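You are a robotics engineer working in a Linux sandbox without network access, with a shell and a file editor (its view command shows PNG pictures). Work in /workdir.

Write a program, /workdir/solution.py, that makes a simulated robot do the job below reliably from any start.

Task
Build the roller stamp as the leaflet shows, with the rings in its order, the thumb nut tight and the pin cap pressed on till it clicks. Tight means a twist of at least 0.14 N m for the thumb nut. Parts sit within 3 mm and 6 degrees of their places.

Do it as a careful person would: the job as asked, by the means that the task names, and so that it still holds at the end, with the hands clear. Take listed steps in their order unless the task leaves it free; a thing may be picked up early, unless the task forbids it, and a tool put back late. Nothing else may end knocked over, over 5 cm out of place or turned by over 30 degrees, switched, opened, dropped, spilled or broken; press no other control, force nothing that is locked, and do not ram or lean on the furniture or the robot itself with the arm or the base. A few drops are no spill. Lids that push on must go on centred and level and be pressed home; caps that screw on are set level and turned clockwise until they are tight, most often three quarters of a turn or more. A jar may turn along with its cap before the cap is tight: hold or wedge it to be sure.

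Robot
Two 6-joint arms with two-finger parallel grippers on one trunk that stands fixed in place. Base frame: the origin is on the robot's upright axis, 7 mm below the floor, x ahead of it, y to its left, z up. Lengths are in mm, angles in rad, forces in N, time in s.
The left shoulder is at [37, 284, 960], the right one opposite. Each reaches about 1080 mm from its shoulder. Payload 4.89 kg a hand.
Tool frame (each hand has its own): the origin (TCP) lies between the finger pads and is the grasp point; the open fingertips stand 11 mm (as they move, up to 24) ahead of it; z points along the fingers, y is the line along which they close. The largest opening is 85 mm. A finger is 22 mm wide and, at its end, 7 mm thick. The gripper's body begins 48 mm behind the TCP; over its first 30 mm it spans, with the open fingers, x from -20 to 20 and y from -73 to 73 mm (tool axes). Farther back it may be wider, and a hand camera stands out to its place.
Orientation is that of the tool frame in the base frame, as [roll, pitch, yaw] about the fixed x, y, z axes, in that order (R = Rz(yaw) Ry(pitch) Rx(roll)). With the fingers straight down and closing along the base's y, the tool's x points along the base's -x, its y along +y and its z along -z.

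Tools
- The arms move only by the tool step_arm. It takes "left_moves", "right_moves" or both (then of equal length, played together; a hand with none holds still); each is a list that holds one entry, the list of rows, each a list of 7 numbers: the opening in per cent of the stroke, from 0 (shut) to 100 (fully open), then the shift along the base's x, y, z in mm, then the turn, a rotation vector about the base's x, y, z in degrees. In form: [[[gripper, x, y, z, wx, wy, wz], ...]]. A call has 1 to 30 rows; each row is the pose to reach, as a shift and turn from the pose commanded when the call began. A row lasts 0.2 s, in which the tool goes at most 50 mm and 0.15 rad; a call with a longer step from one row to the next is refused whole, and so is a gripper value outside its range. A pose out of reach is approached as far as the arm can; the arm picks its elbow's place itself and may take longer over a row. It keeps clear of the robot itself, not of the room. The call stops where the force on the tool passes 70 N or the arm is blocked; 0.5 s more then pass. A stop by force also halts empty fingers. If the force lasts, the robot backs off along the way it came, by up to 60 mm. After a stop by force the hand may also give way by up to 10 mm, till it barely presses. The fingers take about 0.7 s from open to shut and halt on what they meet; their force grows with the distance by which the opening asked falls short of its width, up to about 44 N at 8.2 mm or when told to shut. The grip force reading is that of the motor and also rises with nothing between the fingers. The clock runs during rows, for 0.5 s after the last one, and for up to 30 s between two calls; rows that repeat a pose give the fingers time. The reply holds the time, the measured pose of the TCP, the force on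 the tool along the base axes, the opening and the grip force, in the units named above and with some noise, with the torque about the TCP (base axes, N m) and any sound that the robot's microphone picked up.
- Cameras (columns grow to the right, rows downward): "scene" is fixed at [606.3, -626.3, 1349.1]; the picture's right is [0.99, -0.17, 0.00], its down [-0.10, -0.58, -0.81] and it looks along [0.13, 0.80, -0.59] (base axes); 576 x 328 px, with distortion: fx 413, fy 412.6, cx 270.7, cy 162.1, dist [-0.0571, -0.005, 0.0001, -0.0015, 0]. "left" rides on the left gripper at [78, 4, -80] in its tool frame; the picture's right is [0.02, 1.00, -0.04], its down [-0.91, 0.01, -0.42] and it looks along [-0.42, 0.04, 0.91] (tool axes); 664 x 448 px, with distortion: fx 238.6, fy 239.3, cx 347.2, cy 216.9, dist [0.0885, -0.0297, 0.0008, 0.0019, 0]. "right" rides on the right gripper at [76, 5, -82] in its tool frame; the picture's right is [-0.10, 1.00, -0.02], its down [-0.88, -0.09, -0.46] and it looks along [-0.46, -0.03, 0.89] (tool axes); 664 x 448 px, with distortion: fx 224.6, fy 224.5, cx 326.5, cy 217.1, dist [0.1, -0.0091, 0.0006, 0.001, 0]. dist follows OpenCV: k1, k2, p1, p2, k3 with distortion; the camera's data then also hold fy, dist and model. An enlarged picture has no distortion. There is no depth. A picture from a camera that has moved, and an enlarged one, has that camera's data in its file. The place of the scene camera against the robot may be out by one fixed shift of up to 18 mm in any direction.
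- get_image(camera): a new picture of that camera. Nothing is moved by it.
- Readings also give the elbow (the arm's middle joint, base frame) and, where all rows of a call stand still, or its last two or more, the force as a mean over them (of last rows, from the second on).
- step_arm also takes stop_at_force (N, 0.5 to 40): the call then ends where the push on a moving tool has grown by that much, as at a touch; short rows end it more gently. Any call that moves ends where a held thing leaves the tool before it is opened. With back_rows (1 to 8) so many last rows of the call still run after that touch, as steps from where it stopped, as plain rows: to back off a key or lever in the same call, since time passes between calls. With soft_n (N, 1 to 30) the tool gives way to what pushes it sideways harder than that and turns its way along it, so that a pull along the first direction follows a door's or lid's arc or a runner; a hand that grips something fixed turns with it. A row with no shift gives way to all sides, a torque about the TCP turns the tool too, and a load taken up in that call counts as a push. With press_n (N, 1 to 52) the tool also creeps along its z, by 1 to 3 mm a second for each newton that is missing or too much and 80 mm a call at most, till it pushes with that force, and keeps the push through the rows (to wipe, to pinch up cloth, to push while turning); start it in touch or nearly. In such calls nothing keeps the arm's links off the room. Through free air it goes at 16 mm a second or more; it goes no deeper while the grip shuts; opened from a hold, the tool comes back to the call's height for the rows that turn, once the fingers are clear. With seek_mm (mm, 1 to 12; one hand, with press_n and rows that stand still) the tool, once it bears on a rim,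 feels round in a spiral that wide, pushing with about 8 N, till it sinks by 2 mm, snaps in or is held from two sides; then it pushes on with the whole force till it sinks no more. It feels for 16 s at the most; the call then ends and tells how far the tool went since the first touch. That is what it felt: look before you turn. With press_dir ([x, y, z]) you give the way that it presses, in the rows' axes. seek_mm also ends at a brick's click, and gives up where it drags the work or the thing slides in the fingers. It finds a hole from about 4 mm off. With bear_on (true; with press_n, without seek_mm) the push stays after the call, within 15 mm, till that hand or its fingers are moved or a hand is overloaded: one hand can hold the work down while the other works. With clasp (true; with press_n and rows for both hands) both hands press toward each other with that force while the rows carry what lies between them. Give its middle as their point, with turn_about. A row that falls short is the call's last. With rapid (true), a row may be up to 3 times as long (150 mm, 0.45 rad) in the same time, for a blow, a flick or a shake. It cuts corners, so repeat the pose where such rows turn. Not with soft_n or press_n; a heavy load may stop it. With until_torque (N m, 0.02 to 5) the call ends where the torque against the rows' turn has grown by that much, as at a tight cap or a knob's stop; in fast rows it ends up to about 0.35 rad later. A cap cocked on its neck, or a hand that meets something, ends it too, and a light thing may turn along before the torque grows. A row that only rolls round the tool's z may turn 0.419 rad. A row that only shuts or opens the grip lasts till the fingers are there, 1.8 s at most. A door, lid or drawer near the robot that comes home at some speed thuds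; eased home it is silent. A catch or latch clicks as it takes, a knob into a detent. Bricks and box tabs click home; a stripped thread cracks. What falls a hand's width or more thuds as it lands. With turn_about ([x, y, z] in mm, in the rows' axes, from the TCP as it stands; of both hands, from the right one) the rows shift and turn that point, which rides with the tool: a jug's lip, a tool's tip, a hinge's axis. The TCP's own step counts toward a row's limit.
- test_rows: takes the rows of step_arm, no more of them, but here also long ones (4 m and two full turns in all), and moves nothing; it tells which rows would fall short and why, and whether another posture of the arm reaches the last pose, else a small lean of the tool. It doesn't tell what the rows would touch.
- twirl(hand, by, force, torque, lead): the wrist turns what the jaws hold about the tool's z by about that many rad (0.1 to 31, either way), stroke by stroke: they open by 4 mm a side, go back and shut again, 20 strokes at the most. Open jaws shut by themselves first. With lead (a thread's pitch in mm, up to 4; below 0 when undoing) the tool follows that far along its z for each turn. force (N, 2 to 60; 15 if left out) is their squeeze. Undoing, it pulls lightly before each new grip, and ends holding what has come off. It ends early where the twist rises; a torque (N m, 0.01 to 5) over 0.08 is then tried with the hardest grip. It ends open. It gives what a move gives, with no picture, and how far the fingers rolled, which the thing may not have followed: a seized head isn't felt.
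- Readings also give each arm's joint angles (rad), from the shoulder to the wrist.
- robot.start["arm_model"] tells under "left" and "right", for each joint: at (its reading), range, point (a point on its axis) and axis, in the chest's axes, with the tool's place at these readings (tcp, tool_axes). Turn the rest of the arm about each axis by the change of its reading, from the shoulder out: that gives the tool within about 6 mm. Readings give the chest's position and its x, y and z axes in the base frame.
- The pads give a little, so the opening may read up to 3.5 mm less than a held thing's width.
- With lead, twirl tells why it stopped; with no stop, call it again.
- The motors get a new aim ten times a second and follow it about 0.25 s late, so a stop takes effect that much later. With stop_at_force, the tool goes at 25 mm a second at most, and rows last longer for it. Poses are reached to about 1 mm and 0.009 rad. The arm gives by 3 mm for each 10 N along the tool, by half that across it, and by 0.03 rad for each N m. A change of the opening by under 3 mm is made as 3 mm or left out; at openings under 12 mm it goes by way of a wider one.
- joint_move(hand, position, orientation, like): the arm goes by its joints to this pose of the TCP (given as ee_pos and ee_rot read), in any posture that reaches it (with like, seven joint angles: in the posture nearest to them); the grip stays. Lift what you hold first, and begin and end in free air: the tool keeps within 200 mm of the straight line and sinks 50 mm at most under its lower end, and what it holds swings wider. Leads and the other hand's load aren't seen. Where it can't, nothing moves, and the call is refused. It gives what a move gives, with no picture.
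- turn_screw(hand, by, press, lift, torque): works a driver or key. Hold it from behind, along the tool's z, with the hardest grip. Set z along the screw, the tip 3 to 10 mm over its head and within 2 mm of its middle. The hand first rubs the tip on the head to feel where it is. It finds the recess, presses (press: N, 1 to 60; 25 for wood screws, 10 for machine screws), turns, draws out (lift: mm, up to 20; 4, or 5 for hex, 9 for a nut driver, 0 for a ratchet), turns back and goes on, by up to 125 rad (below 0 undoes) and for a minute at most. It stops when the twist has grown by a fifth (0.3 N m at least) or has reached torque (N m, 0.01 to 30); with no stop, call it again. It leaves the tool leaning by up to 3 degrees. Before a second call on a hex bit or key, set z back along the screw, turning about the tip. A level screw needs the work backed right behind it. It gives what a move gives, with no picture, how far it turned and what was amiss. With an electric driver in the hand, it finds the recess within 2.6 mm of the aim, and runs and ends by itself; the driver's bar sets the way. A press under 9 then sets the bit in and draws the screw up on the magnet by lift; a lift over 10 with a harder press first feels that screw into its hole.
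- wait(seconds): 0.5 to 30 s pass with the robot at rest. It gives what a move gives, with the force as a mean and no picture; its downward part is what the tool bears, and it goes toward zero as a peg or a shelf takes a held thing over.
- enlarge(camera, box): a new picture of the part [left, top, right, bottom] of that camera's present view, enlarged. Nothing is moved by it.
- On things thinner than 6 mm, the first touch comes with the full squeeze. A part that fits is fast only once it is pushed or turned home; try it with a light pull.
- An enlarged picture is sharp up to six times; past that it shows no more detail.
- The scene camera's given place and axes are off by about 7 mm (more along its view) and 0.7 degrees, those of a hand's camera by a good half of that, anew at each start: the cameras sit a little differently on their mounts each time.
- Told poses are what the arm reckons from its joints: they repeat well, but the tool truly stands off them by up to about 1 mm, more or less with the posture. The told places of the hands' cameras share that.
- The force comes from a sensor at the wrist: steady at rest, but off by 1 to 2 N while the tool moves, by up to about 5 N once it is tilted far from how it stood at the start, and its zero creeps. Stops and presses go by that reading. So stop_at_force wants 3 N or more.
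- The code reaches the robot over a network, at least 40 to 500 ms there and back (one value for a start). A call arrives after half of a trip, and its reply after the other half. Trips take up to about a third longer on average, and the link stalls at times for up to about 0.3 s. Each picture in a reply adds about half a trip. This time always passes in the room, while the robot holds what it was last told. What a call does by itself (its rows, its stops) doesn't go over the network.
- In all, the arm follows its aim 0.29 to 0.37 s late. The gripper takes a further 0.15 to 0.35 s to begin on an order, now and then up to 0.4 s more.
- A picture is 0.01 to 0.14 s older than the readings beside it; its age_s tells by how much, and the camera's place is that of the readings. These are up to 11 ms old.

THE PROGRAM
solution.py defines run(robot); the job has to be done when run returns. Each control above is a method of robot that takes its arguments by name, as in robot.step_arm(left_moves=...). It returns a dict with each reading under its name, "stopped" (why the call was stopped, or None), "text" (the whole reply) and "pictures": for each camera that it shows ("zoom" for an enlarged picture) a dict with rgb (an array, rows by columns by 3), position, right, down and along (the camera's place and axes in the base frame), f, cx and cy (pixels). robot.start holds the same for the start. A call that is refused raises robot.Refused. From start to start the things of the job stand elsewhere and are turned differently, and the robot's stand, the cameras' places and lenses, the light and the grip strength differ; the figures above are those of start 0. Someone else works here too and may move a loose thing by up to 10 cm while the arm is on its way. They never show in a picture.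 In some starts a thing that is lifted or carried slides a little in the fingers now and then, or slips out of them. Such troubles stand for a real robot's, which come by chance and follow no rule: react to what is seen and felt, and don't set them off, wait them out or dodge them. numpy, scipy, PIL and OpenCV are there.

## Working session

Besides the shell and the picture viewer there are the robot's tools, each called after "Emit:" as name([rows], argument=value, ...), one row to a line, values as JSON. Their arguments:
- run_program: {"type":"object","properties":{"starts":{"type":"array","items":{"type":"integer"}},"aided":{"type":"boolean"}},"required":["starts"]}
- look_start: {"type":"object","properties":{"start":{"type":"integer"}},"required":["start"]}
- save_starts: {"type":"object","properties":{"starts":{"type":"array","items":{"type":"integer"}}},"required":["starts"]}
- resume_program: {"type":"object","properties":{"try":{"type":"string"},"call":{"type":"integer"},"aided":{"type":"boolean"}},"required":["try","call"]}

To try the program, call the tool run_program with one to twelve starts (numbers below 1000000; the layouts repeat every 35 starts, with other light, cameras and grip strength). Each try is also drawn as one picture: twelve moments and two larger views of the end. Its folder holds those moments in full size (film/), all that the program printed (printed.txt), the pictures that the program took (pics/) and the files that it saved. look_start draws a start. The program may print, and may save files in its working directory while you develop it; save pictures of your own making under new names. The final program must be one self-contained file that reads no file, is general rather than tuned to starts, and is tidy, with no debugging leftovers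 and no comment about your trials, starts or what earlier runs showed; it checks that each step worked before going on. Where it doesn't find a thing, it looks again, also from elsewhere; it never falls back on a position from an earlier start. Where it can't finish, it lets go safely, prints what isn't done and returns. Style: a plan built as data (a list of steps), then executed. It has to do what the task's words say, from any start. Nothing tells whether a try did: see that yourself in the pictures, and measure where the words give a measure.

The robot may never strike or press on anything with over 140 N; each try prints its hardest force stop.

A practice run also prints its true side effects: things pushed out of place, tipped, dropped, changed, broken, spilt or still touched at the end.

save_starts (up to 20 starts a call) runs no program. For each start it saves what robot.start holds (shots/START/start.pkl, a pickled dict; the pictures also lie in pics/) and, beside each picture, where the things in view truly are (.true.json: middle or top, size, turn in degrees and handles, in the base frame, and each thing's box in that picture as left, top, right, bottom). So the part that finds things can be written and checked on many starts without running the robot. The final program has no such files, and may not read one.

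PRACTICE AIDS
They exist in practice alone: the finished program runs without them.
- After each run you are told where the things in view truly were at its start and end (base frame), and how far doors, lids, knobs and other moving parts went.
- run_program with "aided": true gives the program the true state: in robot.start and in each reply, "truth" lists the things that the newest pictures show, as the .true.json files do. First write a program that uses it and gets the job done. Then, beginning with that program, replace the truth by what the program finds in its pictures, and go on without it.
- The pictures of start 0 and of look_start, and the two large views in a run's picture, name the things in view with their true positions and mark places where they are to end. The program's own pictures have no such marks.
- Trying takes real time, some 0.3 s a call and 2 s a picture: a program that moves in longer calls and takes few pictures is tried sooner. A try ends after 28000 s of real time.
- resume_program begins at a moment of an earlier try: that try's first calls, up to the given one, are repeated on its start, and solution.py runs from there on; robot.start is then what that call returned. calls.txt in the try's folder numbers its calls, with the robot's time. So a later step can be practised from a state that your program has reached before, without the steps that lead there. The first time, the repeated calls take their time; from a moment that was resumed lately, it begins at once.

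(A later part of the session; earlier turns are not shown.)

View /workdir/m3.png

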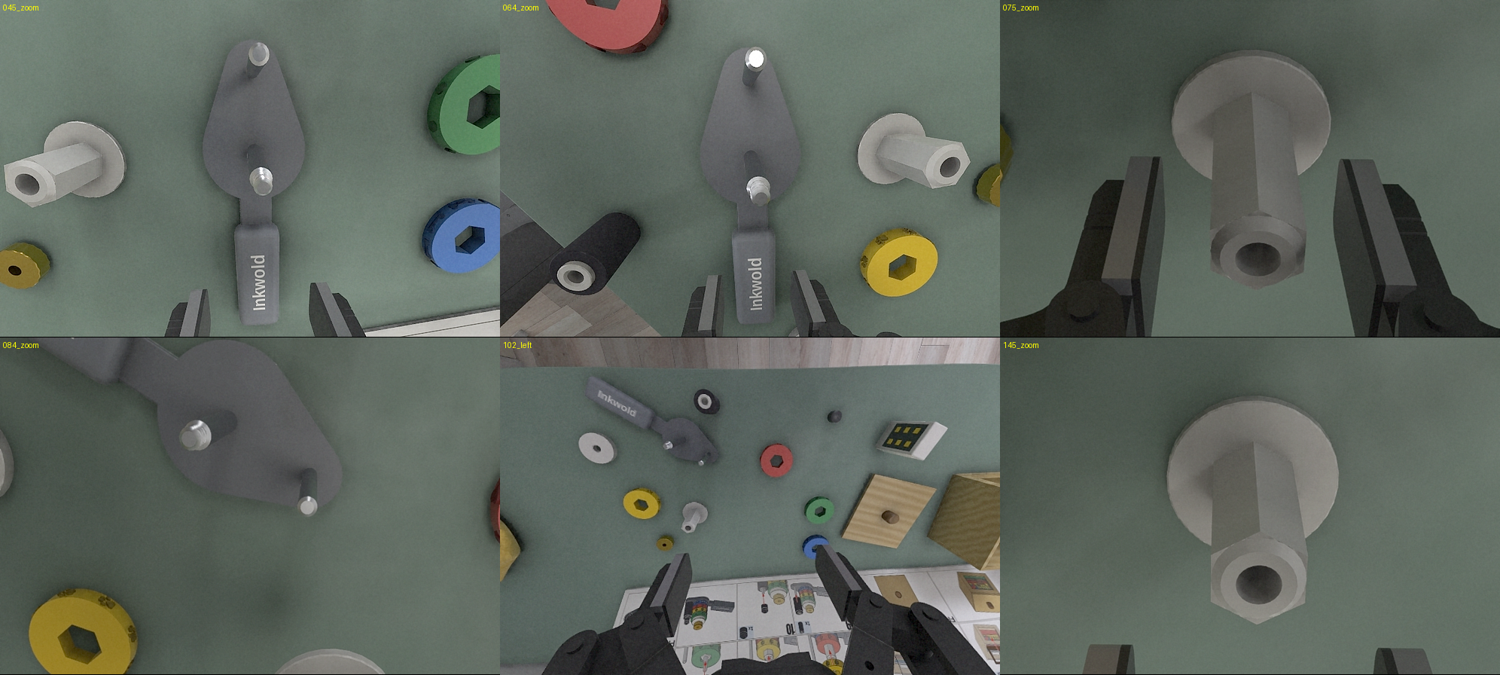

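Emit:
run_program(starts=[1050,2101,3153,4204,5256,6307,7358,8409,9460,10511,11562,12613], aided=false)

```text
start 1050: the program ran to its end; ended at 1125 s after 534 calls; force stops 0; side effects: none; picture: runs/032_start1050/film.png
truly, at the start (base frame, mm): roller stamp handle middle [785.0, 118.0, 783.0], turned -98.0 degrees; roller hub middle [724.0, -76.0, 770.0], turned -22.0 degrees; blue bone ring middle [800.0, -161.0, 752.0], turned -101.0 degrees; red heart ring middle [650.0, 242.0, 752.0], turned 44.0 degrees; yellow paw ring middle [658.0, 96.0, 752.0], turned -71.0 degrees; green dot ring middle [670.0, -125.0, 752.0], turned -122.0 degrees; side disc middle [875.0, 190.0, 750.0], turned -114.0 degrees; ink roller middle [635.0, 172.0, 771.0], turned -89.0 degrees; thumb nut middle [677.0, -200.0, 753.0], turned -117.0 degrees; pin cap middle [885.0, 46.0, 753.0], turned -37.0 degrees; battery lamp middle [663.0, 329.0, 782.0], turned -94.0 degrees; light box case middle [779.0, 465.0, 793.0], turned -87.0 degrees; light box lid middle [850.0, 308.0, 762.0], turned -73.0 degrees; red kennel layer middle [658.0, 602.0, 792.0], turned -85.0 degrees; green grass layer middle [687.0, 604.0, 792.0], turned -85.0 degrees; teal tree layer middle [716.0, 606.0, 792.0], turned -85.0 degrees
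truly, at the end (base frame, mm): roller stamp handle middle [749.0, 76.0, 783.0], turned -89.0 degrees; blue bone ring middle [749.0, 46.0, 763.0], turned -30.0 degrees; red heart ring middle [749.0, 46.0, 774.0], turned -90.0 degrees; yellow paw ring middle [749.0, 46.0, 785.0], turned -150.0 degrees; green dot ring middle [749.0, 46.0, 795.0], turned -150.0 degrees; side disc middle [750.0, 46.0, 804.0], turned -164.0 degrees; ink roller middle [750.0, 10.0, 778.0], turned -160.0 degrees; thumb nut middle [749.0, 46.0, 816.0], turned -24.0 degrees; pin cap middle [750.0, 10.0, 810.0], turned -102.0 degrees; battery lamp middle [663.0, 329.0, 782.0], turned -94.0 degrees; red kennel layer middle [658.0, 602.0, 792.0], turned -85.0 degrees; light box case middle [779.0, 465.0, 793.0], turned -87.0 degrees; green grass layer middle [687.0, 604.0, 792.0], turned -85.0 degrees; teal tree layer middle [716.0, 606.0, 792.0], turned -85.0 degrees; white diffuser middle [745.0, 609.0, 792.0], turned -85.0 degrees; brown dog layer middle [774.0, 611.0, 792.0], turned -85.0 degrees
Setback in the step 'set the thumb nut on the thread': the right hand was stopped: stopped in row 6 (right hand): the held thing left the tool; the commanded pose is now the measured one.
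The thumb nut took a twist of 0.20 N m.
The roller stamp is built, with its rings in the order blue, red, yellow, green.

start 2101: the program ran to its end; ended at 737 s after 396 calls; force stops 0; side effects: none; picture: runs/032_start2101/film.png
truly, at the start (base frame, mm): roller stamp handle middle [890.0, 58.0, 787.0], turned -2.0 degrees; roller hub middle [929.0, -105.0, 773.0], turned 167.0 degrees; blue bone ring middle [779.0, -155.0, 754.0], turned 55.0 degrees; red heart ring middle [694.0, -82.0, 754.0], turned -94.0 degrees; yellow paw ring middle [763.0, 164.0, 754.0], turned 156.0 degrees; green dot ring middle [767.0, -86.0, 754.0], turned -173.0 degrees; side disc middle [877.0, -150.0, 752.0], turned 10.0 degrees; ink roller middle [664.0, 125.0, 774.0], turned -133.0 degrees; thumb nut middle [851.0, -75.0, 755.0], turned -172.0 degrees; pin cap middle [759.0, -7.0, 755.0], turned 43.0 degrees; battery lamp middle [746.0, 293.0, 784.0], turned -73.0 degrees; yellow baby t-shirt middle [883.0, -421.0, 771.0], its own corners (two of the hem, then the upper outer ends) [[858.0, -470.0, 750.0], [824.0, -412.0, 750.0], [851.0, -375.0, 749.0], [954.0, -496.0, 749.0]], the middle of its top edge [873.0, -393.0, 778.0], 28% lying open; light box case middle [803.0, 439.0, 795.0], turned -77.0 degrees; light box lid middle [868.0, 266.0, 763.0], turned -100.0 degrees
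truly, at the end (base frame, mm): roller stamp handle middle [681.0, 31.0, 787.0], turned 69.0 degrees; roller hub middle [692.0, 60.0, 781.0], turned -91.0 degrees; blue bone ring middle [693.0, 61.0, 766.0], turned 29.0 degrees; red heart ring middle [693.0, 61.0, 777.0], turned -151.0 degrees; yellow paw ring middle [693.0, 60.0, 789.0], turned -152.0 degrees; green dot ring middle [693.0, 61.0, 800.0], turned -151.0 degrees; side disc middle [692.0, 60.0, 810.0], turned 24.0 degrees; ink roller middle [706.0, 96.0, 782.0], turned -27.0 degrees; thumb nut middle [692.0, 60.0, 822.0], turned -23.0 degrees; pin cap middle [706.0, 96.0, 816.0], turned -30.0 degrees; battery lamp middle [746.0, 293.0, 784.0], turned -73.0 degrees; light box case middle [803.0, 439.0, 795.0], turned -77.0 degrees; yellow baby t-shirt middle [883.0, -421.0, 771.0], its own corners (two of the hem, then the upper outer ends) [[858.0, -470.0, 750.0], [824.0, -412.0, 750.0], [851.0, -375.0, 749.0], [954.0, -496.0, 749.0]], the middle of its top edge [873.0, -393.0, 778.0], 28% lying open; light box lid middle [868.0, 266.0, 763.0], turned -100.0 degrees
The thumb nut took a twist of 0.22 N m.
The roller stamp is built, with its rings in the order blue, red, yellow, green.

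start 3153: the program ran to its end; ended at 831 s after 470 calls; force stops 0; side effects: none; picture: runs/032_start3153/film.png
truly, at the start (base frame, mm): roller stamp handle middle [878.0, -44.0, 782.0], turned -20.0 degrees; roller hub middle [906.0, 63.0, 768.0], turned -76.0 degrees; blue bone ring middle [811.0, -93.0, 748.0], turned -68.0 degrees; green dot ring middle [714.0, -85.0, 748.0], turned 19.0 degrees; yellow paw ring middle [906.0, 161.0, 748.0], turned 48.0 degrees; red heart ring middle [841.0, 136.0, 748.0], turned -79.0 degrees; side disc middle [954.0, -183.0, 747.0], turned -23.0 degrees; ink roller middle [932.0, -124.0, 769.0], turned -6.0 degrees; thumb nut middle [810.0, -197.0, 750.0], turned 30.0 degrees; pin cap middle [785.0, 165.0, 750.0], turned -24.0 degrees; battery lamp middle [793.0, 316.0, 778.0], turned -109.0 degrees; yellow baby t-shirt middle [869.0, -421.0, 765.0], its own corners (two of the hem, then the upper outer ends) [[840.0, -468.0, 744.0], [812.0, -407.0, 744.0], [841.0, -373.0, 743.0], [934.0, -501.0, 743.0]], the middle of its top edge [862.0, -392.0, 772.0], 28% lying open
truly, at the end (base frame, mm): roller stamp handle middle [740.0, 45.0, 782.0], turned -70.0 degrees; roller hub middle [750.0, 15.0, 776.0], turned -75.0 degrees; blue bone ring middle [751.0, 15.0, 761.0], turned 45.0 degrees; green dot ring middle [751.0, 15.0, 772.0], turned 105.0 degrees; yellow paw ring middle [750.0, 15.0, 784.0], turned -75.0 degrees; red heart ring middle [750.0, 15.0, 795.0], turned -135.0 degrees; side disc middle [751.0, 15.0, 805.0], turned 66.0 degrees; ink roller middle [764.0, -22.0, 777.0], turned 97.0 degrees; thumb nut middle [751.0, 15.0, 818.0], turned 5.0 degrees; pin cap middle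 [764.0, -22.0, 811.0], turned -84.0 degrees; battery lamp middle [793.0, 316.0, 778.0], turned -109.0 degrees; yellow baby t-shirt middle [869.0, -421.0, 765.0], its own corners (two of the hem, then the upper outer ends) [[840.0, -468.0, 744.0], [812.0, -407.0, 744.0], [841.0, -373.0, 743.0], [934.0, -501.0, 743.0]], the middle of its top edge [862.0, -392.0, 772.0], 28% lying open
Setback in the step 'put ring 1 on the hub': the blue ring is no longer where it was.
The thumb nut took a twist of 0.24 N m.
The roller stamp is built, with its rings in the order blue, green, yellow, red.

start 4204: the program ran to its end; ended at 777 s after 406 calls; force stops 0; side effects: none; picture: runs/032_start4204/film.png
truly, at the start (base frame, mm): roller stamp handle middle [755.0, 4.0, 786.0], turned -80.0 degrees; roller hub middle [661.0, 216.0, 772.0], turned -95.0 degrees; blue bone ring middle [845.0, 21.0, 752.0], turned -31.0 degrees; red heart ring middle [865.0, 120.0, 752.0], turned 24.0 degrees; yellow paw ring middle [818.0, -168.0, 752.0], turned -66.0 degrees; green dot ring middle [897.0, -81.0, 752.0], turned 177.0 degrees; side disc middle [651.0, -138.0, 750.0], turned 99.0 degrees; ink roller middle [690.0, -36.0, 773.0], turned 1.0 degrees; thumb nut middle [637.0, 87.0, 754.0], turned -107.0 degrees; pin cap middle [658.0, 31.0, 754.0], turned 106.0 degrees; battery lamp middle [622.0, 318.0, 782.0], turned -91.0 degrees; light box case middle [752.0, 424.0, 793.0], turned -73.0 degrees; light box lid middle [827.0, 261.0, 761.0], turned -96.0 degrees; red kennel layer middle [618.0, 600.0, 792.0], turned -85.0 degrees; green grass layer middle [647.0, 603.0, 792.0], turned -85.0 degrees; white diffuser middle [706.0, 608.0, 792.0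], turned -85.0 degrees
truly, at the end (base frame, mm): roller stamp handle middle [743.0, 59.0, 786.0], turned -77.0 degrees; blue bone ring middle [750.0, 26.0, 765.0], turned -118.0 degrees; red heart ring middle [750.0, 26.0, 776.0], turned 2.0 degrees; yellow paw ring middle [750.0, 26.0, 788.0], turned 2.0 degrees; green dot ring middle [750.0, 26.0, 800.0], turned -118.0 degrees; side disc middle [750.0, 26.0, 810.0], turned 87.0 degrees; ink roller middle [759.0, -12.0, 781.0], turned -48.0 degrees; thumb nut middle [750.0, 27.0, 823.0], turned -113.0 degrees; pin cap middle [759.0, -12.0, 816.0], turned 47.0 degrees; light box case middle [752.0, 424.0, 793.0], turned -73.0 degrees; yellow baby t-shirt middle [832.0, -426.0, 769.0], its own corners (two of the hem, then the upper outer ends) [[807.0, -474.0, 748.0], [773.0, -416.0, 748.0], [800.0, -379.0, 747.0], [902.0, -501.0, 747.0]], the middle of its top edge [823.0, -397.0, 776.0], 28% lying open; light box lid middle [827.0, 261.0, 761.0], turned -96.0 degrees
The thumb nut took a twist of 0.22 N m.
The roller stamp is built, with its rings in the order blue, red, yellow, green.

start 5256: the program ran to its end; ended at 935 s after 510 calls; force stops 0; side effects: none; picture: runs/032_start5256/film.png
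truly, at the start (base frame, mm): roller stamp handle middle [794.0, -40.0, 783.0], turned -108.0 degrees; roller hub middle [795.0, 95.0, 769.0], turned 69.0 degrees; red heart ring middle [634.0, -261.0, 750.0], turned 22.0 degrees; blue bone ring middle [783.0, -169.0, 750.0], turned -169.0 degrees; yellow paw ring middle [705.0, 78.0, 750.0], turned 125.0 degrees; green dot ring middle [759.0, -302.0, 750.0], turned -74.0 degrees; side disc middle [864.0, -88.0, 748.0], turned 169.0 degrees; ink roller middle [696.0, -190.0, 770.0], turned -50.0 degrees; thumb nut middle [876.0, 24.0, 751.0], turned 142.0 degrees; pin cap middle [619.0, -179.0, 751.0], turned 81.0 degrees; battery lamp middle [736.0, 189.0, 780.0], turned -138.0 degrees; light box lid middle [851.0, 205.0, 759.0], turned -94.0 degrees; light box case middle [865.0, 373.0, 790.0], turned -100.0 degrees; red kennel layer middle [723.0, 522.0, 789.0], turned -88.0 degrees; green grass layer middle [752.0, 523.0, 789.0], turned -88.0 degrees; teal tree layer middle [781.0, 524.0, 789.0], turned -88.0 degrees
truly, at the end (base frame, mm): roller stamp handle middle [670.0, -59.0, 783.0], turned -79.0 degrees; red heart ring middle [676.0, -91.0, 762.0], turned 121.0 degrees; blue bone ring middle [676.0, -91.0, 774.0], turned -119.0 degrees; yellow paw ring middle [676.0, -91.0, 786.0], turned 121.0 degrees; green dot ring middle [675.0, -91.0, 797.0], turned -119.0 degrees; side disc middle [677.0, -91.0, 807.0], turned -130.0 degrees; ink roller middle [684.0, -129.0, 779.0], turned -140.0 degrees; thumb nut middle [676.0, -90.0, 820.0], turned -64.0 degrees; pin cap middle [684.0, -129.0, 813.0], turned 159.0 degrees; green grass layer middle [752.0, 523.0, 789.0], turned -88.0 degrees; yellow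 baby t-shirt middle [778.0, -501.0, 766.0], its own corners (two of the hem, then the upper outer ends) [[747.0, -547.0, 746.0], [721.0, -484.0, 746.0], [752.0, -452.0, 745.0], [839.0, -585.0, 745.0]], the middle of its top edge [773.0, -472.0, 774.0], 28% lying open; teal tree layer middle [781.0, 524.0, 789.0], turned -88.0 degrees; battery lamp middle [736.0, 189.0, 780.0], turned -138.0 degrees; white diffuser middle [810.0, 525.0, 789.0], turned -88.0 degrees; brown dog layer middle [839.0, 525.0, 789.0], turned -88.0 degrees; light box case middle [865.0, 373.0, 790.0], turned -100.0 degrees
Setback in the step 'put ring 2 on the hub': the right hand was stopped: stopped in row 2 (right hand): the held thing left the tool; the commanded pose is now the measured one.
Setback in the step 'put ring 4 on the hub': the right hand was stopped: stopped in row 2 (right hand): the held thing left the tool; the commanded pose is now the measured one.
Setback in the step 'set the thumb nut on the thread': the right hand was stopped: stopped in row 6 (right hand): the held thing left the tool; the commanded pose is now the measured one.
The thumb nut took a twist of 0.24 N m.
The roller stamp is built, with its rings in the order red, blue, yellow, green.

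start 6307: the program ran to its end; ended at 71 s after 56 calls; force stops 0; side effects: none; picture: runs/032_start6307/film.png
truly, at the start (base frame, mm): roller stamp handle middle [725.0, -101.0, 771.0], turned -7.0 degrees; roller hub middle [752.0, 62.0, 757.0], turned -109.0 degrees; green dot ring middle [723.0, -168.0, 737.0], turned 147.0 degrees; red heart ring middle [908.0, -175.0, 737.0], turned -25.0 degrees; yellow paw ring middle [877.0, 33.0, 737.0], turned 71.0 degrees; blue bone ring middle [651.0, -371.0, 737.0], turned -101.0 degrees; side disc middle [620.0, -222.0, 736.0], turned 46.0 degrees; ink roller middle [679.0, -276.0, 758.0], turned 132.0 degrees; thumb nut middle [614.0, -119.0, 739.0], turned 25.0 degrees; pin cap middle [743.0, 235.0, 739.0], turned -176.0 degrees; battery lamp middle [651.0, 207.0, 766.0], turned -110.0 degrees; light box lid middle [848.0, 154.0, 746.0], turned -104.0 degrees
truly, at the end (base frame, mm): roller stamp handle middle [725.0, -101.0, 771.0], turned -7.0 degrees; roller hub middle [752.0, 62.0, 757.0], turned -109.0 degrees; green dot ring middle [723.0, -168.0, 737.0], turned 147.0 degrees; red heart ring middle [908.0, -175.0, 737.0], turned -25.0 degrees; yellow paw ring middle [877.0, 33.0, 737.0], turned 71.0 degrees; blue bone ring middle [651.0, -371.0, 737.0], turned -101.0 degrees; side disc middle [620.0, -222.0, 736.0], turned 46.0 degrees; ink roller middle [679.0, -276.0, 758.0], turned 132.0 degrees; thumb nut middle [614.0, -119.0, 739.0], turned 25.0 degrees; pin cap middle [743.0, 235.0, 739.0], turned -176.0 degrees; red kennel layer middle [714.0, 473.0, 775.0], turned -90.0 degrees; battery lamp middle [651.0, 207.0, 766.0], turned -110.0 degrees; green grass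 layer middle [742.0, 473.0, 775.0], turned -90.0 degrees; teal tree layer middle [770.0, 473.0, 775.0], turned -90.0 degrees; white diffuser middle [798.0, 473.0, 775.0], turned -90.0 degrees; yellow baby t-shirt middle [774.0, -537.0, 754.0], its own corners (two of the hem, then the upper outer ends) [[743.0, -582.0, 733.0], [717.0, -519.0, 733.0], [748.0, -487.0, 732.0], [834.0, -620.0, 732.0]], the middle of its top edge [769.0, -507.0, 761.0], 28% lying open
Setback in the step 'find the parts': the right camera does not show its fingers clearly.
Setback in the step 'find the parts': the right camera does not show its fingers clearly.
Setback in the step 'find the parts': the right camera does not show its fingers clearly.
Setback in the step 'find the parts': the right camera does not show its fingers clearly.
Not done: find the parts; read the order of the rings from the leaflet; lay the handle where both hands can work on it; put the hub on the axle; put ring 1 on the hub; put ring 2 on the hub; put ring 3 on the hub; put ring 4 on the hub; put the side disc on the axle; set the thumb nut on the thread; tighten the thumb nut; put the ink roller on the pin; set the pin cap on the pin; press the pin cap on till it clicks; take the hands away.

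start 7358: the program ran to its end; ended at 767 s after 420 calls; force stops 0; side effects: none; picture: runs/032_start7358/film.png
truly, at the start (base frame, mm): roller stamp handle middle [857.0, 14.0, 777.0], turned -93.0 degrees; roller hub middle [768.0, -46.0, 764.0], turned 148.0 degrees; blue bone ring middle [671.0, 183.0, 746.0], turned 103.0 degrees; red heart ring middle [774.0, -179.0, 746.0], turned 126.0 degrees; yellow paw ring middle [736.0, -269.0, 746.0], turned -116.0 degrees; green dot ring middle [680.0, -11.0, 746.0], turned 158.0 degrees; side disc middle [853.0, -233.0, 744.0], turned 87.0 degrees; ink roller middle [873.0, -126.0, 765.0], turned 51.0 degrees; thumb nut middle [743.0, -112.0, 747.0], turned 42.0 degrees; pin cap middle [746.0, 47.0, 747.0], turned 67.0 degrees; battery lamp middle [740.0, 299.0, 775.0], turned -114.0 degrees; yellow baby t-shirt middle [819.0, -492.0, 763.0], its own corners (two of the hem, then the upper outer ends) [[790.0, -538.0, 742.0], [761.0, -478.0, 742.0], [791.0, -443.0, 741.0], [883.0, -572.0, 741.0]], the middle of its top edge [812.0, -463.0, 770.0], 28% lying open
truly, at the end (base frame, mm): roller stamp handle middle [663.0, -151.0, 777.0], turned 101.0 degrees; roller hub middle [657.0, -121.0, 772.0], turned -149.0 degrees; blue bone ring middle [657.0, -121.0, 758.0], turned 31.0 degrees; red heart ring middle [657.0, -121.0, 768.0], turned -147.0 degrees; yellow paw ring middle [657.0, -121.0, 779.0], turned -29.0 degrees; green dot ring middle [657.0, -120.0, 790.0], turned -149.0 degrees; side disc middle [657.0, -121.0, 800.0], turned 158.0 degrees; ink roller middle [650.0, -84.0, 773.0], turned 133.0 degrees; thumb nut middle [657.0, -121.0, 812.0], turned 41.0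 degrees; pin cap middle [651.0, -84.0, 805.0], turned -9.0 degrees; battery lamp middle [740.0, 299.0, 775.0], turned -114.0 degrees; yellow baby t-shirt middle [819.0, -492.0, 763.0], its own corners (two of the hem, then the upper outer ends) [[790.0, -538.0, 742.0], [761.0, -478.0, 742.0], [791.0, -443.0, 741.0], [883.0, -572.0, 741.0]], the middle of its top edge [812.0, -463.0, 770.0], 28% lying open; light box case middle [878.0, 370.0, 786.0], turned -91.0 degrees
Setback in the step 'put ring 1 on the hub': the left hand was stopped: stopped in row 8 (left hand): the held thing left the tool; the commanded pose is now the measured one.
The thumb nut took a twist of 0.24 N m.
The roller stamp is built, with its rings in the order blue, red, yellow, green.

start 8409: the program ran to its end; ended at 741 s after 439 calls; force stops 0; side effects: none; picture: runs/032_start8409/film.png
truly, at the start (base frame, mm): roller stamp handle middle [785.0, 149.0, 780.0], turned -69.0 degrees; roller hub middle [861.0, 10.0, 766.0], turned 40.0 degrees; red heart ring middle [884.0, 81.0, 746.0], turned 123.0 degrees; green dot ring middle [678.0, 224.0, 746.0], turned -22.0 degrees; yellow paw ring middle [699.0, -56.0, 746.0], turned 94.0 degrees; blue bone ring middle [866.0, 166.0, 746.0], turned -95.0 degrees; side disc middle [646.0, 90.0, 744.0], turned -110.0 degrees; ink roller middle [699.0, 335.0, 767.0], turned 51.0 degrees; thumb nut middle [824.0, 312.0, 747.0], turned 47.0 degrees; pin cap middle [743.0, 293.0, 747.0], turned 72.0 degrees; battery lamp middle [660.0, 382.0, 776.0], turned -120.0 degrees; yellow baby t-shirt middle [851.0, -284.0, 762.0], its own corners (two of the hem, then the upper outer ends) [[829.0, -334.0, 741.0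], [793.0, -277.0, 741.0], [817.0, -239.0, 741.0], [926.0, -355.0, 741.0]], the middle of its top edge [841.0, -255.0, 770.0], 28% lying open; light box case middle [759.0, 578.0, 786.0], turned -84.0 degrees; red kennel layer middle [596.0, 694.0, 785.0], turned -72.0 degrees; light box lid middle [810.0, 412.0, 755.0], turned -81.0 degrees; green grass layer middle [623.0, 703.0, 785.0], turned -72.0 degrees
truly, at the end (base frame, mm): roller stamp handle middle [739.0, 73.0, 780.0], turned -70.0 degrees; roller hub middle [751.0, 41.0, 774.0], turned 13.0 degrees; red heart ring middle [751.0, 42.0, 759.0], turned 13.0 degrees; green dot ring middle [751.0, 42.0, 770.0], turned -47.0 degrees; yellow paw ring middle [751.0, 42.0, 782.0], turned 73.0 degrees; blue bone ring middle [751.0, 41.0, 794.0], turned -107.0 degrees; side disc middle [751.0, 41.0, 804.0], turned -122.0 degrees; ink roller middle [764.0, 3.0, 775.0], turned -3.0 degrees; thumb nut middle [750.0, 41.0, 817.0], turned -60.0 degrees; pin cap middle [764.0, 3.0, 810.0], turned -24.0 degrees; battery lamp middle [660.0, 382.0, 776.0], turned -120.0 degrees; light box case middle [759.0, 578.0, 786.0], turned -84.0 degrees; light box lid middle [810.0, 412.0, 755.0], turned -81.0 degrees; red kennel layer middle [596.0, 694.0, 785.0], turned -72.0 degrees; green grass layer middle [623.0, 703.0, 785.0], turned -72.0 degrees; yellow baby t-shirt middle [851.0, -284.0, 762.0], its own corners (two of the hem, then the upper outer ends) [[829.0, -334.0, 741.0], [793.0, -277.0, 741.0], [817.0, -239.0, 741.0], [926.0, -355.0, 741.0]], the middle of its top edge [841.0, -255.0, 770.0], 28% lying open
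The thumb nut took a twist of 0.21 N m.
The roller stamp is built, with its rings in the order red, green, yellow, blue.

start 9460: the program ran to its end; ended at 865 s after 496 calls; force stops 0; side effects: none; picture: runs/032_start9460/film.png
truly, at the start (base frame, mm): roller stamp handle middle [834.0, -25.0, 773.0], turned -112.0 degrees; roller hub middle [709.0, 151.0, 759.0], turned -56.0 degrees; red heart ring middle [695.0, -71.0, 741.0], turned 4.0 degrees; blue bone ring middle [717.0, 54.0, 741.0], turned 0.0 degrees; yellow paw ring middle [904.0, -163.0, 741.0], turned 15.0 degrees; green dot ring middle [895.0, -86.0, 741.0], turned -93.0 degrees; side disc middle [735.0, -229.0, 740.0], turned -135.0 degrees; ink roller middle [633.0, 68.0, 760.0], turned -65.0 degrees; thumb nut middle [912.0, -16.0, 743.0], turned 27.0 degrees; pin cap middle [842.0, 101.0, 743.0], turned -90.0 degrees; battery lamp middle [653.0, 218.0, 771.0], turned -97.0 degrees; yellow baby t-shirt middle [852.0, -491.0, 758.0], its own corners (two of the hem, then the upper outer ends) [[826.0, -539.0, 737.0], [795.0, -480.0, 737.0], [822.0, -444.0, 737.0], [921.0, -568.0, 737.0]], the middle of its top edge [844.0, -462.0, 766.0], 28% lying open
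truly, at the end (base frame, mm): roller stamp handle middle [764.0, -62.0, 773.0], turned 89.0 degrees; red heart ring middle [765.0, -31.0, 753.0], turned 60.0 degrees; blue bone ring middle [765.0, -31.0, 764.0], turned -60.0 degrees; yellow paw ring middle [764.0, -31.0, 775.0], turned 60.0 degrees; green dot ring middle [764.0, -31.0, 785.0], turned -60.0 degrees; side disc middle [765.0, -31.0, 795.0], turned -103.0 degrees; ink roller middle [765.0, 5.0, 768.0], turned -136.0 degrees; thumb nut middle [765.0, -31.0, 807.0], turned 44.0 degrees; pin cap middle [765.0, 6.0, 800.0], turned -105.0 degrees; battery lamp middle [653.0, 218.0, 771.0], turned -97.0 degrees; white diffuser middle [755.0, 526.0, 781.0], turned -75.0 degrees; brown dog layer middle [783.0, 534.0, 781.0], turned -75.0 degrees; panel rack middle [769.0, 530.0, 745.0], turned -75.0 degrees; light box case middle [856.0, 378.0, 782.0], turned -64.0 degrees; yellow baby t-shirt middle [852.0, -491.0, 758.0], its own corners (two of the hem, then the upper outer ends) [[826.0, -539.0, 737.0], [795.0, -480.0, 737.0], [822.0, -444.0, 737.0], [921.0, -568.0, 737.0]], the middle of its top edge [844.0, -462.0, 766.0], 28% lying open
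Setback in the step 'put the side disc on the axle': the right hand was stopped: stopped in row 4 (right hand): the held thing left the tool; the commanded pose is now the measured one.
The thumb nut took a twist of 0.22 N m.
The roller stamp is built, with its rings in the order red, blue, yellow, green.

start 10511: the program ran to its end; ended at 821 s after 442 calls; force stops 0; side effects: none; picture: runs/032_start10511/film.png
truly, at the start (base frame, mm): roller stamp handle middle [814.0, 223.0, 780.0], turned 0.0 degrees; roller hub middle [752.0, 27.0, 766.0], turned 134.0 degrees; red heart ring middle [850.0, 120.0, 746.0], turned -78.0 degrees; blue bone ring middle [670.0, -122.0, 746.0], turned 175.0 degrees; yellow paw ring middle [883.0, -35.0, 746.0], turned 16.0 degrees; green dot ring middle [752.0, 115.0, 746.0], turned -168.0 degrees; side disc middle [650.0, 51.0, 744.0], turned 1.0 degrees; ink roller middle [855.0, 63.0, 767.0], turned 6.0 degrees; thumb nut middle [617.0, 248.0, 747.0], turned 13.0 degrees; pin cap middle [688.0, 130.0, 747.0], turned 97.0 degrees; battery lamp middle [642.0, 352.0, 777.0], turned -46.0 degrees; light box case middle [768.0, 519.0, 787.0], turned -92.0 degrees; red kennel layer middle [615.0, 663.0, 786.0], turned -86.0 degrees; light box lid middle [797.0, 352.0, 755.0], turned -99.0 degrees; green grass layer middle [644.0, 665.0, 786.0], turned -86.0 degrees; white diffuser middle [703.0, 669.0, 786.0], turned -86.0 degrees
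truly, at the end (base frame, mm): roller stamp handle middle [654.0, -38.0, 780.0], turned 49.0 degrees; red heart ring middle [675.0, -13.0, 759.0], turned -105.0 degrees; blue bone ring middle [674.0, -13.0, 770.0], turned -105.0 degrees; yellow paw ring middle [675.0, -13.0, 782.0], turned 15.0 degrees; green dot ring middle [675.0, -13.0, 793.0], turned -165.0 degrees; side disc middle [675.0, -13.0, 804.0], turned 47.0 degrees; ink roller middle [701.0, 17.0, 775.0], turned 67.0 degrees; thumb nut middle [675.0, -13.0, 816.0], turned -46.0 degrees; pin cap middle [701.0, 17.0, 809.0], turned 116.0 degrees; light box case middle [768.0, 519.0, 787.0], turned -92.0 degrees; light box lid middle [797.0, 352.0, 755.0], turned -99.0 degrees; yellow baby t-shirt middle [818.0, -344.0, 762.0], its own corners (two of the hem, then the upper outer ends) [[794.0, -393.0, 742.0], [759.0, -335.0, 742.0], [785.0, -298.0, 741.0], [890.0, -417.0, 741.0]], the middle of its top edge [808.0, -316.0, 770.0], 28% lying open
The thumb nut took a twist of 0.19 N m.
The roller stamp is built, with its rings in the order red, blue, yellow, green.

start 11562: the program ran to its end; ended at 960 s after 545 calls; force stops 0; side effects: none; picture: runs/032_start11562/film.png
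truly, at the start (base frame, mm): roller stamp handle middle [864.0, -120.0, 779.0], turned -103.0 degrees; roller hub middle [893.0, -301.0, 765.0], turned 11.0 degrees; blue bone ring middle [745.0, 127.0, 745.0], turned -15.0 degrees; green dot ring middle [934.0, -204.0, 745.0], turned -56.0 degrees; yellow paw ring middle [745.0, -86.0, 745.0], turned -105.0 degrees; red heart ring middle [806.0, -382.0, 745.0], turned -84.0 degrees; side disc middle [733.0, -6.0, 744.0], turned -92.0 degrees; ink roller middle [971.0, -12.0, 766.0], turned 130.0 degrees; thumb nut middle [819.0, -291.0, 747.0], turned 107.0 degrees; pin cap middle [983.0, -158.0, 747.0], turned 160.0 degrees; battery lamp middle [802.0, 186.0, 776.0], turned -91.0 degrees; red kennel layer middle [783.0, 431.0, 786.0], turned -89.0 degrees; green grass layer middle [813.0, 432.0, 786.0], turned -89.0 degrees; teal tree layer middle [843.0, 433.0, 786.0], turned -89.0 degrees; white diffuser middle [873.0, 433.0, 786.0], turned -89.0 degrees; light box case middle [931.0, 284.0, 787.0], turned -94.0 degrees
truly, at the end (base frame, mm): roller stamp handle middle [707.0, -118.0, 779.0], turned 68.0 degrees; roller hub middle [719.0, -87.0, 773.0], turned -1.0 degrees; blue bone ring middle [720.0, -87.0, 758.0], turned -120.0 degrees; green dot ring middle [719.0, -87.0, 770.0], turned -2.0 degrees; yellow paw ring middle [719.0, -87.0, 781.0], turned -62.0 degrees; red heart ring middle [719.0, -87.0, 793.0], turned -2.0 degrees; side disc middle [720.0, -88.0, 803.0], turned -90.0 degrees; ink roller middle [734.0, -50.0, 774.0], turned 179.0 degrees; thumb nut middle [719.0, -87.0, 816.0], turned -57.0 degrees; pin cap middle [734.0, -51.0, 809.0], turned -141.0 degrees; red kennel layer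 middle [783.0, 431.0, 786.0], turned -89.0 degrees; green grass layer middle [813.0, 432.0, 786.0], turned -89.0 degrees; teal tree layer middle [843.0, 433.0, 786.0], turned -89.0 degrees; white diffuser middle [873.0, 433.0, 786.0], turned -89.0 degrees; battery lamp middle [802.0, 186.0, 776.0], turned -91.0 degrees; brown dog layer middle [903.0, 434.0, 786.0], turned -89.0 degrees
Setback in the step 'lay the handle where both hands can work on it': the right hand was stopped: stopped in row 1 (right hand): the held thing left the tool; the commanded pose is now the measured one.
Setback in the step 'lay the handle where both hands can work on it': the right hand was stopped: stopped in row 3 (right hand): the held thing left the tool; the commanded pose is now the measured one.
Setback in the step 'put ring 1 on the hub': the part slipped out of the fingers.
Setback in the step 'put ring 4 on the hub': the red ring is no longer where it was.
The thumb nut took a twist of 0.22 N m.
The roller stamp is built, with its rings in the order blue, green, yellow, red.

start 12613: the program ran to its end; ended at 907 s after 500 calls; force stops 0; side effects: none; picture: runs/032_start12613/film.png
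truly, at the start (base frame, mm): roller stamp handle middle [865.0, 56.0, 778.0], turned 162.0 degrees; roller hub middle [865.0, -47.0, 764.0], turned 102.0 degrees; red heart ring middle [860.0, -230.0, 745.0], turned 18.0 degrees; blue bone ring middle [794.0, 242.0, 745.0], turned 27.0 degrees; yellow paw ring middle [720.0, 32.0, 745.0], turned -30.0 degrees; green dot ring middle [889.0, 218.0, 745.0], turned 61.0 degrees; side disc middle [743.0, -120.0, 743.0], turned 89.0 degrees; ink roller middle [794.0, 184.0, 765.0], turned 161.0 degrees; thumb nut middle [663.0, 121.0, 746.0], turned 133.0 degrees; pin cap middle [727.0, 196.0, 746.0], turned 57.0 degrees; yellow baby t-shirt middle [887.0, -359.0, 761.0], its own corners (two of the hem, then the upper outer ends) [[865.0, -410.0, 740.0], [828.0, -354.0, 740.0], [852.0, -315.0, 740.0], [962.0, -430.0, 740.0]], the middle of its top edge [876.0, -332.0, 769.0], 28% lying open; battery lamp middle [695.0, 409.0, 773.0], turned -38.0 degrees
truly, at the end (base frame, mm): roller stamp handle middle [676.0, -90.0, 778.0], turned 90.0 degrees; roller hub middle [677.0, -59.0, 772.0], turned 58.0 degrees; red heart ring middle [677.0, -59.0, 757.0], turned 59.0 degrees; blue bone ring middle [677.0, -59.0, 768.0], turned -121.0 degrees; yellow paw ring middle [677.0, -59.0, 780.0], turned -1.0 degrees; green dot ring middle [677.0, -59.0, 791.0], turned -2.0 degrees; side disc middle [676.0, -58.0, 801.0], turned 136.0 degrees; ink roller middle [676.0, -20.0, 773.0], turned 81.0 degrees; thumb nut middle [676.0, -58.0, 814.0], turned 27.0 degrees; pin cap middle [676.0, -20.0, 807.0], turned -20.0 degrees; battery lamp middle [695.0, 409.0, 773.0], turned -38.0 degrees; light box case middle [804.0, 496.0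, 784.0], turned -84.0 degrees; light box lid middle [835.0, 346.0, 753.0], turned -90.0 degrees; yellow baby t-shirt middle [887.0, -359.0, 761.0], its own corners (two of the hem, then the upper outer ends) [[865.0, -410.0, 740.0], [828.0, -354.0, 740.0], [852.0, -315.0, 740.0], [962.0, -430.0, 740.0]], the middle of its top edge [876.0, -332.0, 769.0], 28% lying open
Setback in the step 'lay the handle where both hands can work on it': the handle is no longer where it was.
Setback in the step 'put ring 1 on the hub': the right hand was stopped: stopped in row 4 (right hand): the held thing left the tool; the commanded pose is now the measured one.
The thumb nut took a twist of 0.21 N m.
The roller stamp is built, with its rings in the order red, blue, yellow, green.
```

```bash
cd /workdir && ls runs/032_start6307/pics | grep png | tr '\n' ' '; ls *.py dev; cat runs/032_start6307/pics/010_zoom.json; python -c "
from PIL import Image, ImageDraw
import glob
fs=sorted(glob.glob('runs/032_start6307/pics/*.png'))
fs=[f for f in fs if 'scene' not in f][1:10]
im=Image.new('RGB',(664*3,448*3))
for i,f in enumerate(fs):
    t=Image.open(f).convert('RGB'); ImageDraw.Draw(t).text((4,4),f[-14:],fill='yellow'); im.paste(t,((i%3)*664,(i//3)*448))
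im.resize((1500,1012)).save('m3.png')"
```

```text
000_left.png 000_right.png 000_scene.png 003_left.png 004_zoom.png 005_zoom.png 009_right.png 010_zoom.png 011_zoom.png 020_left.png 021_zoom.png 022_zoom.png 026_right.png 027_zoom.png 028_zoom.png 037_left.png 038_zoom.png 039_zoom.png 043_right.png 044_zoom.png 045_zoom.png 054_left.png 055_zoom.png 056_zoom.png 060_right.png 061_zoom.png 062_zoom.png base0.py
chk.py
ed.py
lib.py
mkresume.py
mont.py
off.py
solution.py
stats.py
t_all.py
t_cal.py
t_col.py
t_col2.py
t_dims.py
t_geom.py
t_geom2.py
t_kin.py
t_leaf.py
t_leaf2.py
t_leaf3.py
t_light.py
t_pad.py
t_plan.py
t_stray.py
t_stray0.py
t_surv.py
t_tum.py
t_x.py
truth.py
vf.py

dev:
collect.py
collect2.py
drop.py
exp1.py
exp2.py
old_parts.py
p.py
pads.py
rec.py
show.py
state.py
trace.py
{"position": [597.7, -201.6, 1123.7], "right": [-0.0586, 0.9972, 0.0451], "down": [0.9015, 0.0335, 0.4315], "along": [0.4288, 0.066, -0.901], "f": 806.4, "cx": -4.3, "cy": -128.2, "age_s": 0.049}
```

View /workdir/m3.png

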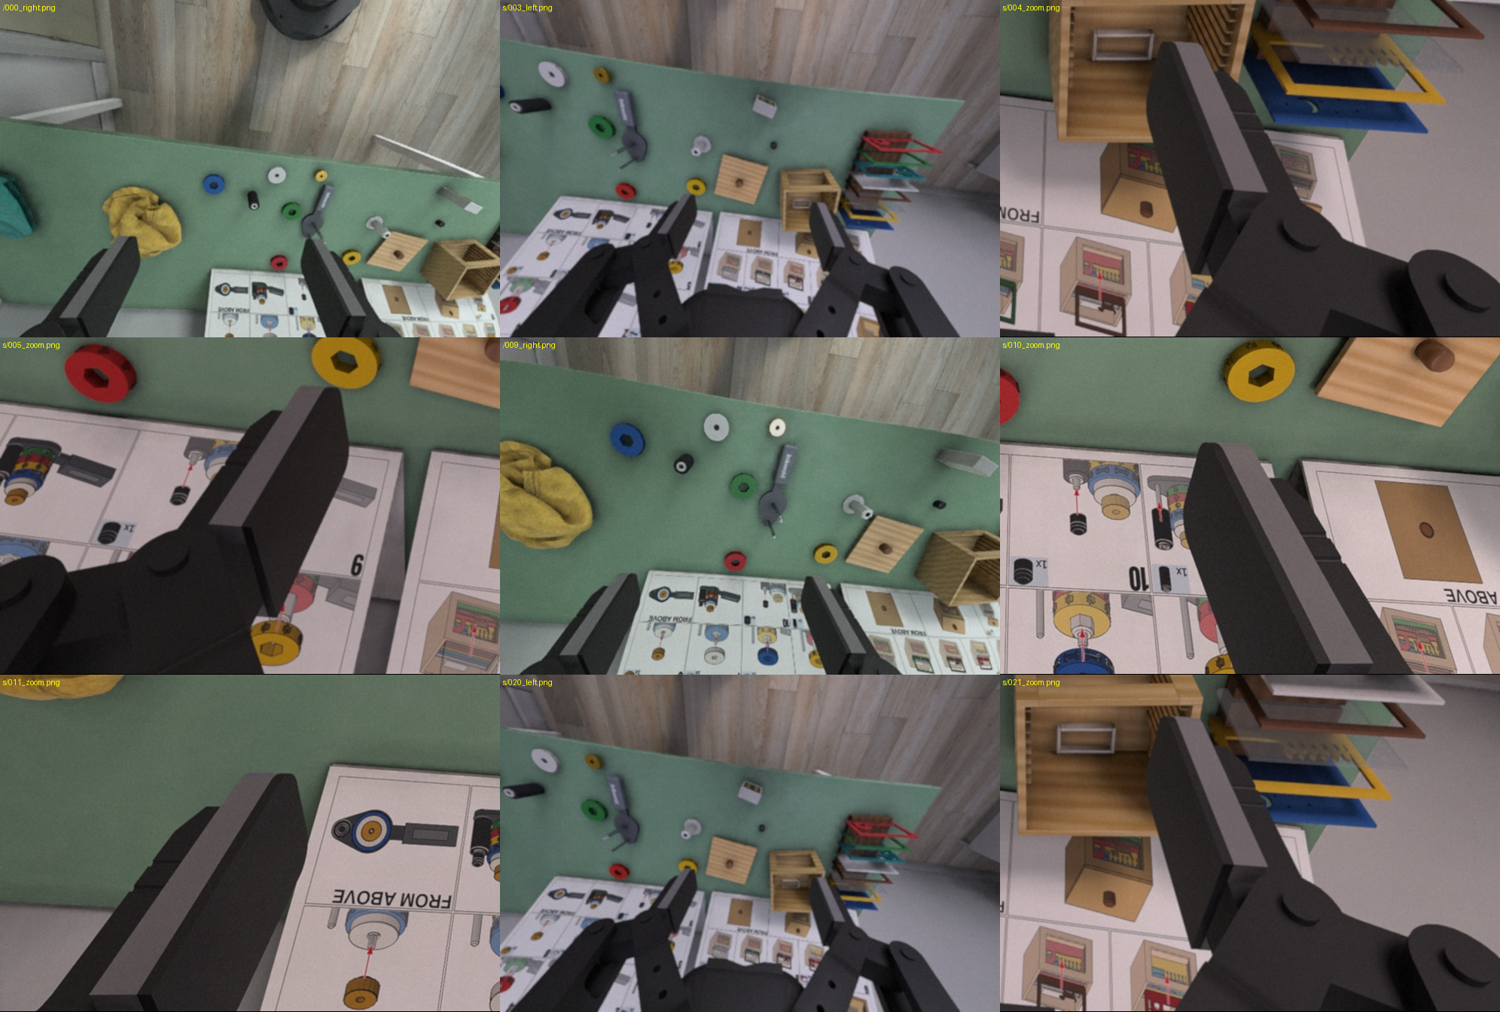

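```bash
cd /workdir && cat off.py t_cal.py dev/rec.py; cat runs/032_start6307/pics/009_right.json; cat runs/032_start6307/pics/000_right.json; nproc
```

```text
from lib import *
import lib, pickle, glob
np.set_printoptions(suppress=True, precision=2, linewidth=200)
KIND={'roller stamp handle':'handle','roller hub':'hub','blue bone ring':'blue ring','red heart ring':'red ring','yellow paw ring':'yellow ring','green dot ring':'green ring','side disc':'side disc','ink roller':'ink roller','thumb nut':'thumb nut','pin cap':'pin cap'}
TRUE={v:k for k,v in KIND.items()}
class H: pass
def load(run, only=None):
    hands={}; views=[]
    for f in sorted(glob.glob(run+'/v*.pkl')):
        n=int(f[-7:-4])
        d=pickle.load(open(f,'rb'))
        if only is not None and not only(n,d['tag']): continue
        h=hands.setdefault(d['side'],H()); h.mount=d['mount']; h.opening=d['opening']; h.correction=d['correction']; h.side=d['side']; h.load=d.get('load') and Thing(KINDS[d['load'][0]].shape,*d['load'][1:])
        d['picture']['rgb']=cv2.imdecode(d['picture']['png'],1)
        v=View(d['picture'],h); v.tag=d['tag']; v.number=n; v.raw=d['picture']['rgb']; views.append(v)
    try: T=[{t['name']:t for t in tr} for tr in pickle.load(open(run+'/truth.pkl','rb'))]
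    except FileNotFoundError: T=None
    return views,hands,T
def draw(v,things,others=(),text=''):
    im=v.raw[...,::-1].copy()
    for t in things:
        e=expected_edges(v,t,others)
        for p in e.pixels: cv2.circle(im,(int(p[0]*16),int(p[1]*16)),16,(255,0,255),-1,cv2.LINE_AA,4)
    im=im[::-1,::-1].copy(); cv2.putText(im,f'{v.number} {text}',(3,18),0,0.6,(0,255,255),1)
    return im
def sheet(ims,cols=3,w=560,out='m2.png'):
    ims=[cv2.resize(i,(w,int(w*ims[0].shape[0]/ims[0].shape[1])),interpolation=cv2.INTER_AREA) for i in ims]
    while len(ims)%cols: ims.append(ims[0]*0)
    cv2.imwrite(out,np.vstack([np.hstack(ims[r:r+cols]) for r in range(0,len(ims),cols)]))
def true_thing(T,n,s=None):
    t=T[n]; s=s or T['roller stamp handle']['size'][0]/162.5
    p=np.array([*t['centre'][:2],t['foot_top_z'][0]]); R=spin(t['yaw'])
    if 'handle' in n: p=p+R[:,0]*30.7*s
    return Thing(KINDS[KIND[n]].shape,pose_of(p,R),s)
from off import *
import sys,time
def cal(vs,ring,verbose=True):
    h=vs[0].hand; h.correction=np.eye(4); ms=[]
    for v in vs:
        t=search(v,ring,14,range(0,60,10)); t=refine([v],t,[20,20,20,2,2,30]); 
        if verbose: print(v.number,t.position,round(heading(t.pose[:3,0])%60,2),t.pose[:2,2]*57.3,round(support([v],t),2))
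        ms.append(found_edges(v,t,2.5)); last=t
    base=replace(ring,pose=pose_of(ring.position,spin(heading(last.pose[:3,0]))))
    fixed=[]
    for v in vs:
        t=search(v,base,14); t=refine([v],t,[20,20,20,2,2,30]); fixed.append(found_edges(v,t,2.5))
    def res(x):
        h.correction=nudged(np.eye(4),x[:6]); t=replace(base,pose=nudged(base.pose,[*x[6:9],0,0,x[9]]),scale=base.scale*(1+x[10]/100)); res.t=t
        return np.concatenate([softened(e.misfit(t),3)*e.weights for e in fixed])
    r=least_squares(res,np.zeros(11)); res(r.x)
    print(h.side,r.x[:6],'tool',h.mount[:3,:3]@r.x[:3],res.t.position,round(res.t.scale,4),'true',ring.position,round(ring.scale,4),[round(float(np.median(np.abs(e.misfit(res.t)))),2) for e in fixed])
    return res.t
if __name__=='__main__':
  for run in sys.argv[1:]:
    views,hands,T=load(run); ims=[]
    for s,h in hands.items():
        vs=[v for v in views if v.hand is h and v.tag.startswith('cal')]
        ring=true_thing(T[0],vs[0].tag[4:]); t0=time.time()
        t=cal(vs,ring); print(time.time()-t0)
        ims+=[draw(v,[t]) for v in vs[1:4]]
        cal([vs[i] for i in (0,2,3,5)],ring,False); cal([vs[i] for i in (1,4,6,8)],ring,False)
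  sheet(ims)


# ---- dev only: records every View
import pickle, time
_count = [0]
_vinit = View.__init__
TAG = [""]
def _rec_init(self, picture, hand):
    _vinit(self, picture, hand)
    _count[0] += 1
    self.number = _count[0]
    d = {k: v for k, v in picture.items() if k != "rgb"}
    d["png"] = cv2.imencode(".png", np.asarray(picture["rgb"], np.uint8))[1]
    pickle.dump(dict(picture=d, side=hand.side, mount=hand.mount, opening=hand.opening, correction=hand.correction, tag=TAG[0], load=hand.load and ([n for n,k in KINDS.items() if k.shape is hand.load.shape or n=='handle'][-1],hand.load.pose,hand.load.scale)),
                open("v%03d.pkl" % _count[0], "wb"))
View.__init__ = _rec_init

np.set_printoptions(suppress=True, precision=2, linewidth=200)
def log(*a):
    with open("log.txt", "a") as f: print("[v%d]" % _count[0], *[round(float(x), 3) if isinstance(x, (float, np.floating)) else x for x in a], file=f)
def desc(p):
    return f"{p[:3,3]} yaw {heading(p[:3,0]):.1f} tilt {p[:2,2]*57.3}"
def ball(c, r):
    return np.array(c) + r * np.vstack([np.eye(3), -np.eye(3)])
{"position": [596.9, -201.1, 1123.0], "right": [-0.0586, 0.9973, 0.0444], "down": [0.9019, 0.0339, 0.4306], "along": [0.4279, 0.0654, -0.9015], "f": 261.6, "cx": 317.2, "cy": 228.5, "fy": 262.2, "dist": [0.0841, -0.0362, 0.0008, -0.001, 0], "model": "radial", "age_s": 0.02}{"position": [415.9, -343.4, 1172.4], "right": [-0.0588, 0.9972, 0.0452], "down": [0.9011, 0.0336, 0.4323], "along": [0.4295, 0.0661, -0.9006], "f": 261.6, "cx": 317.2, "cy": 228.5, "fy": 262.2, "dist": [0.0841, -0.0362, 0.0008, -0.001, 0], "model": "radial", "age_s": 0.027}2
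```

Emit:
save_starts(starts=[6307])

```text
shots/6307: start.pkl, pics/000_scene.true.json, pics/000_right.true.json, pics/000_left.true.json
```

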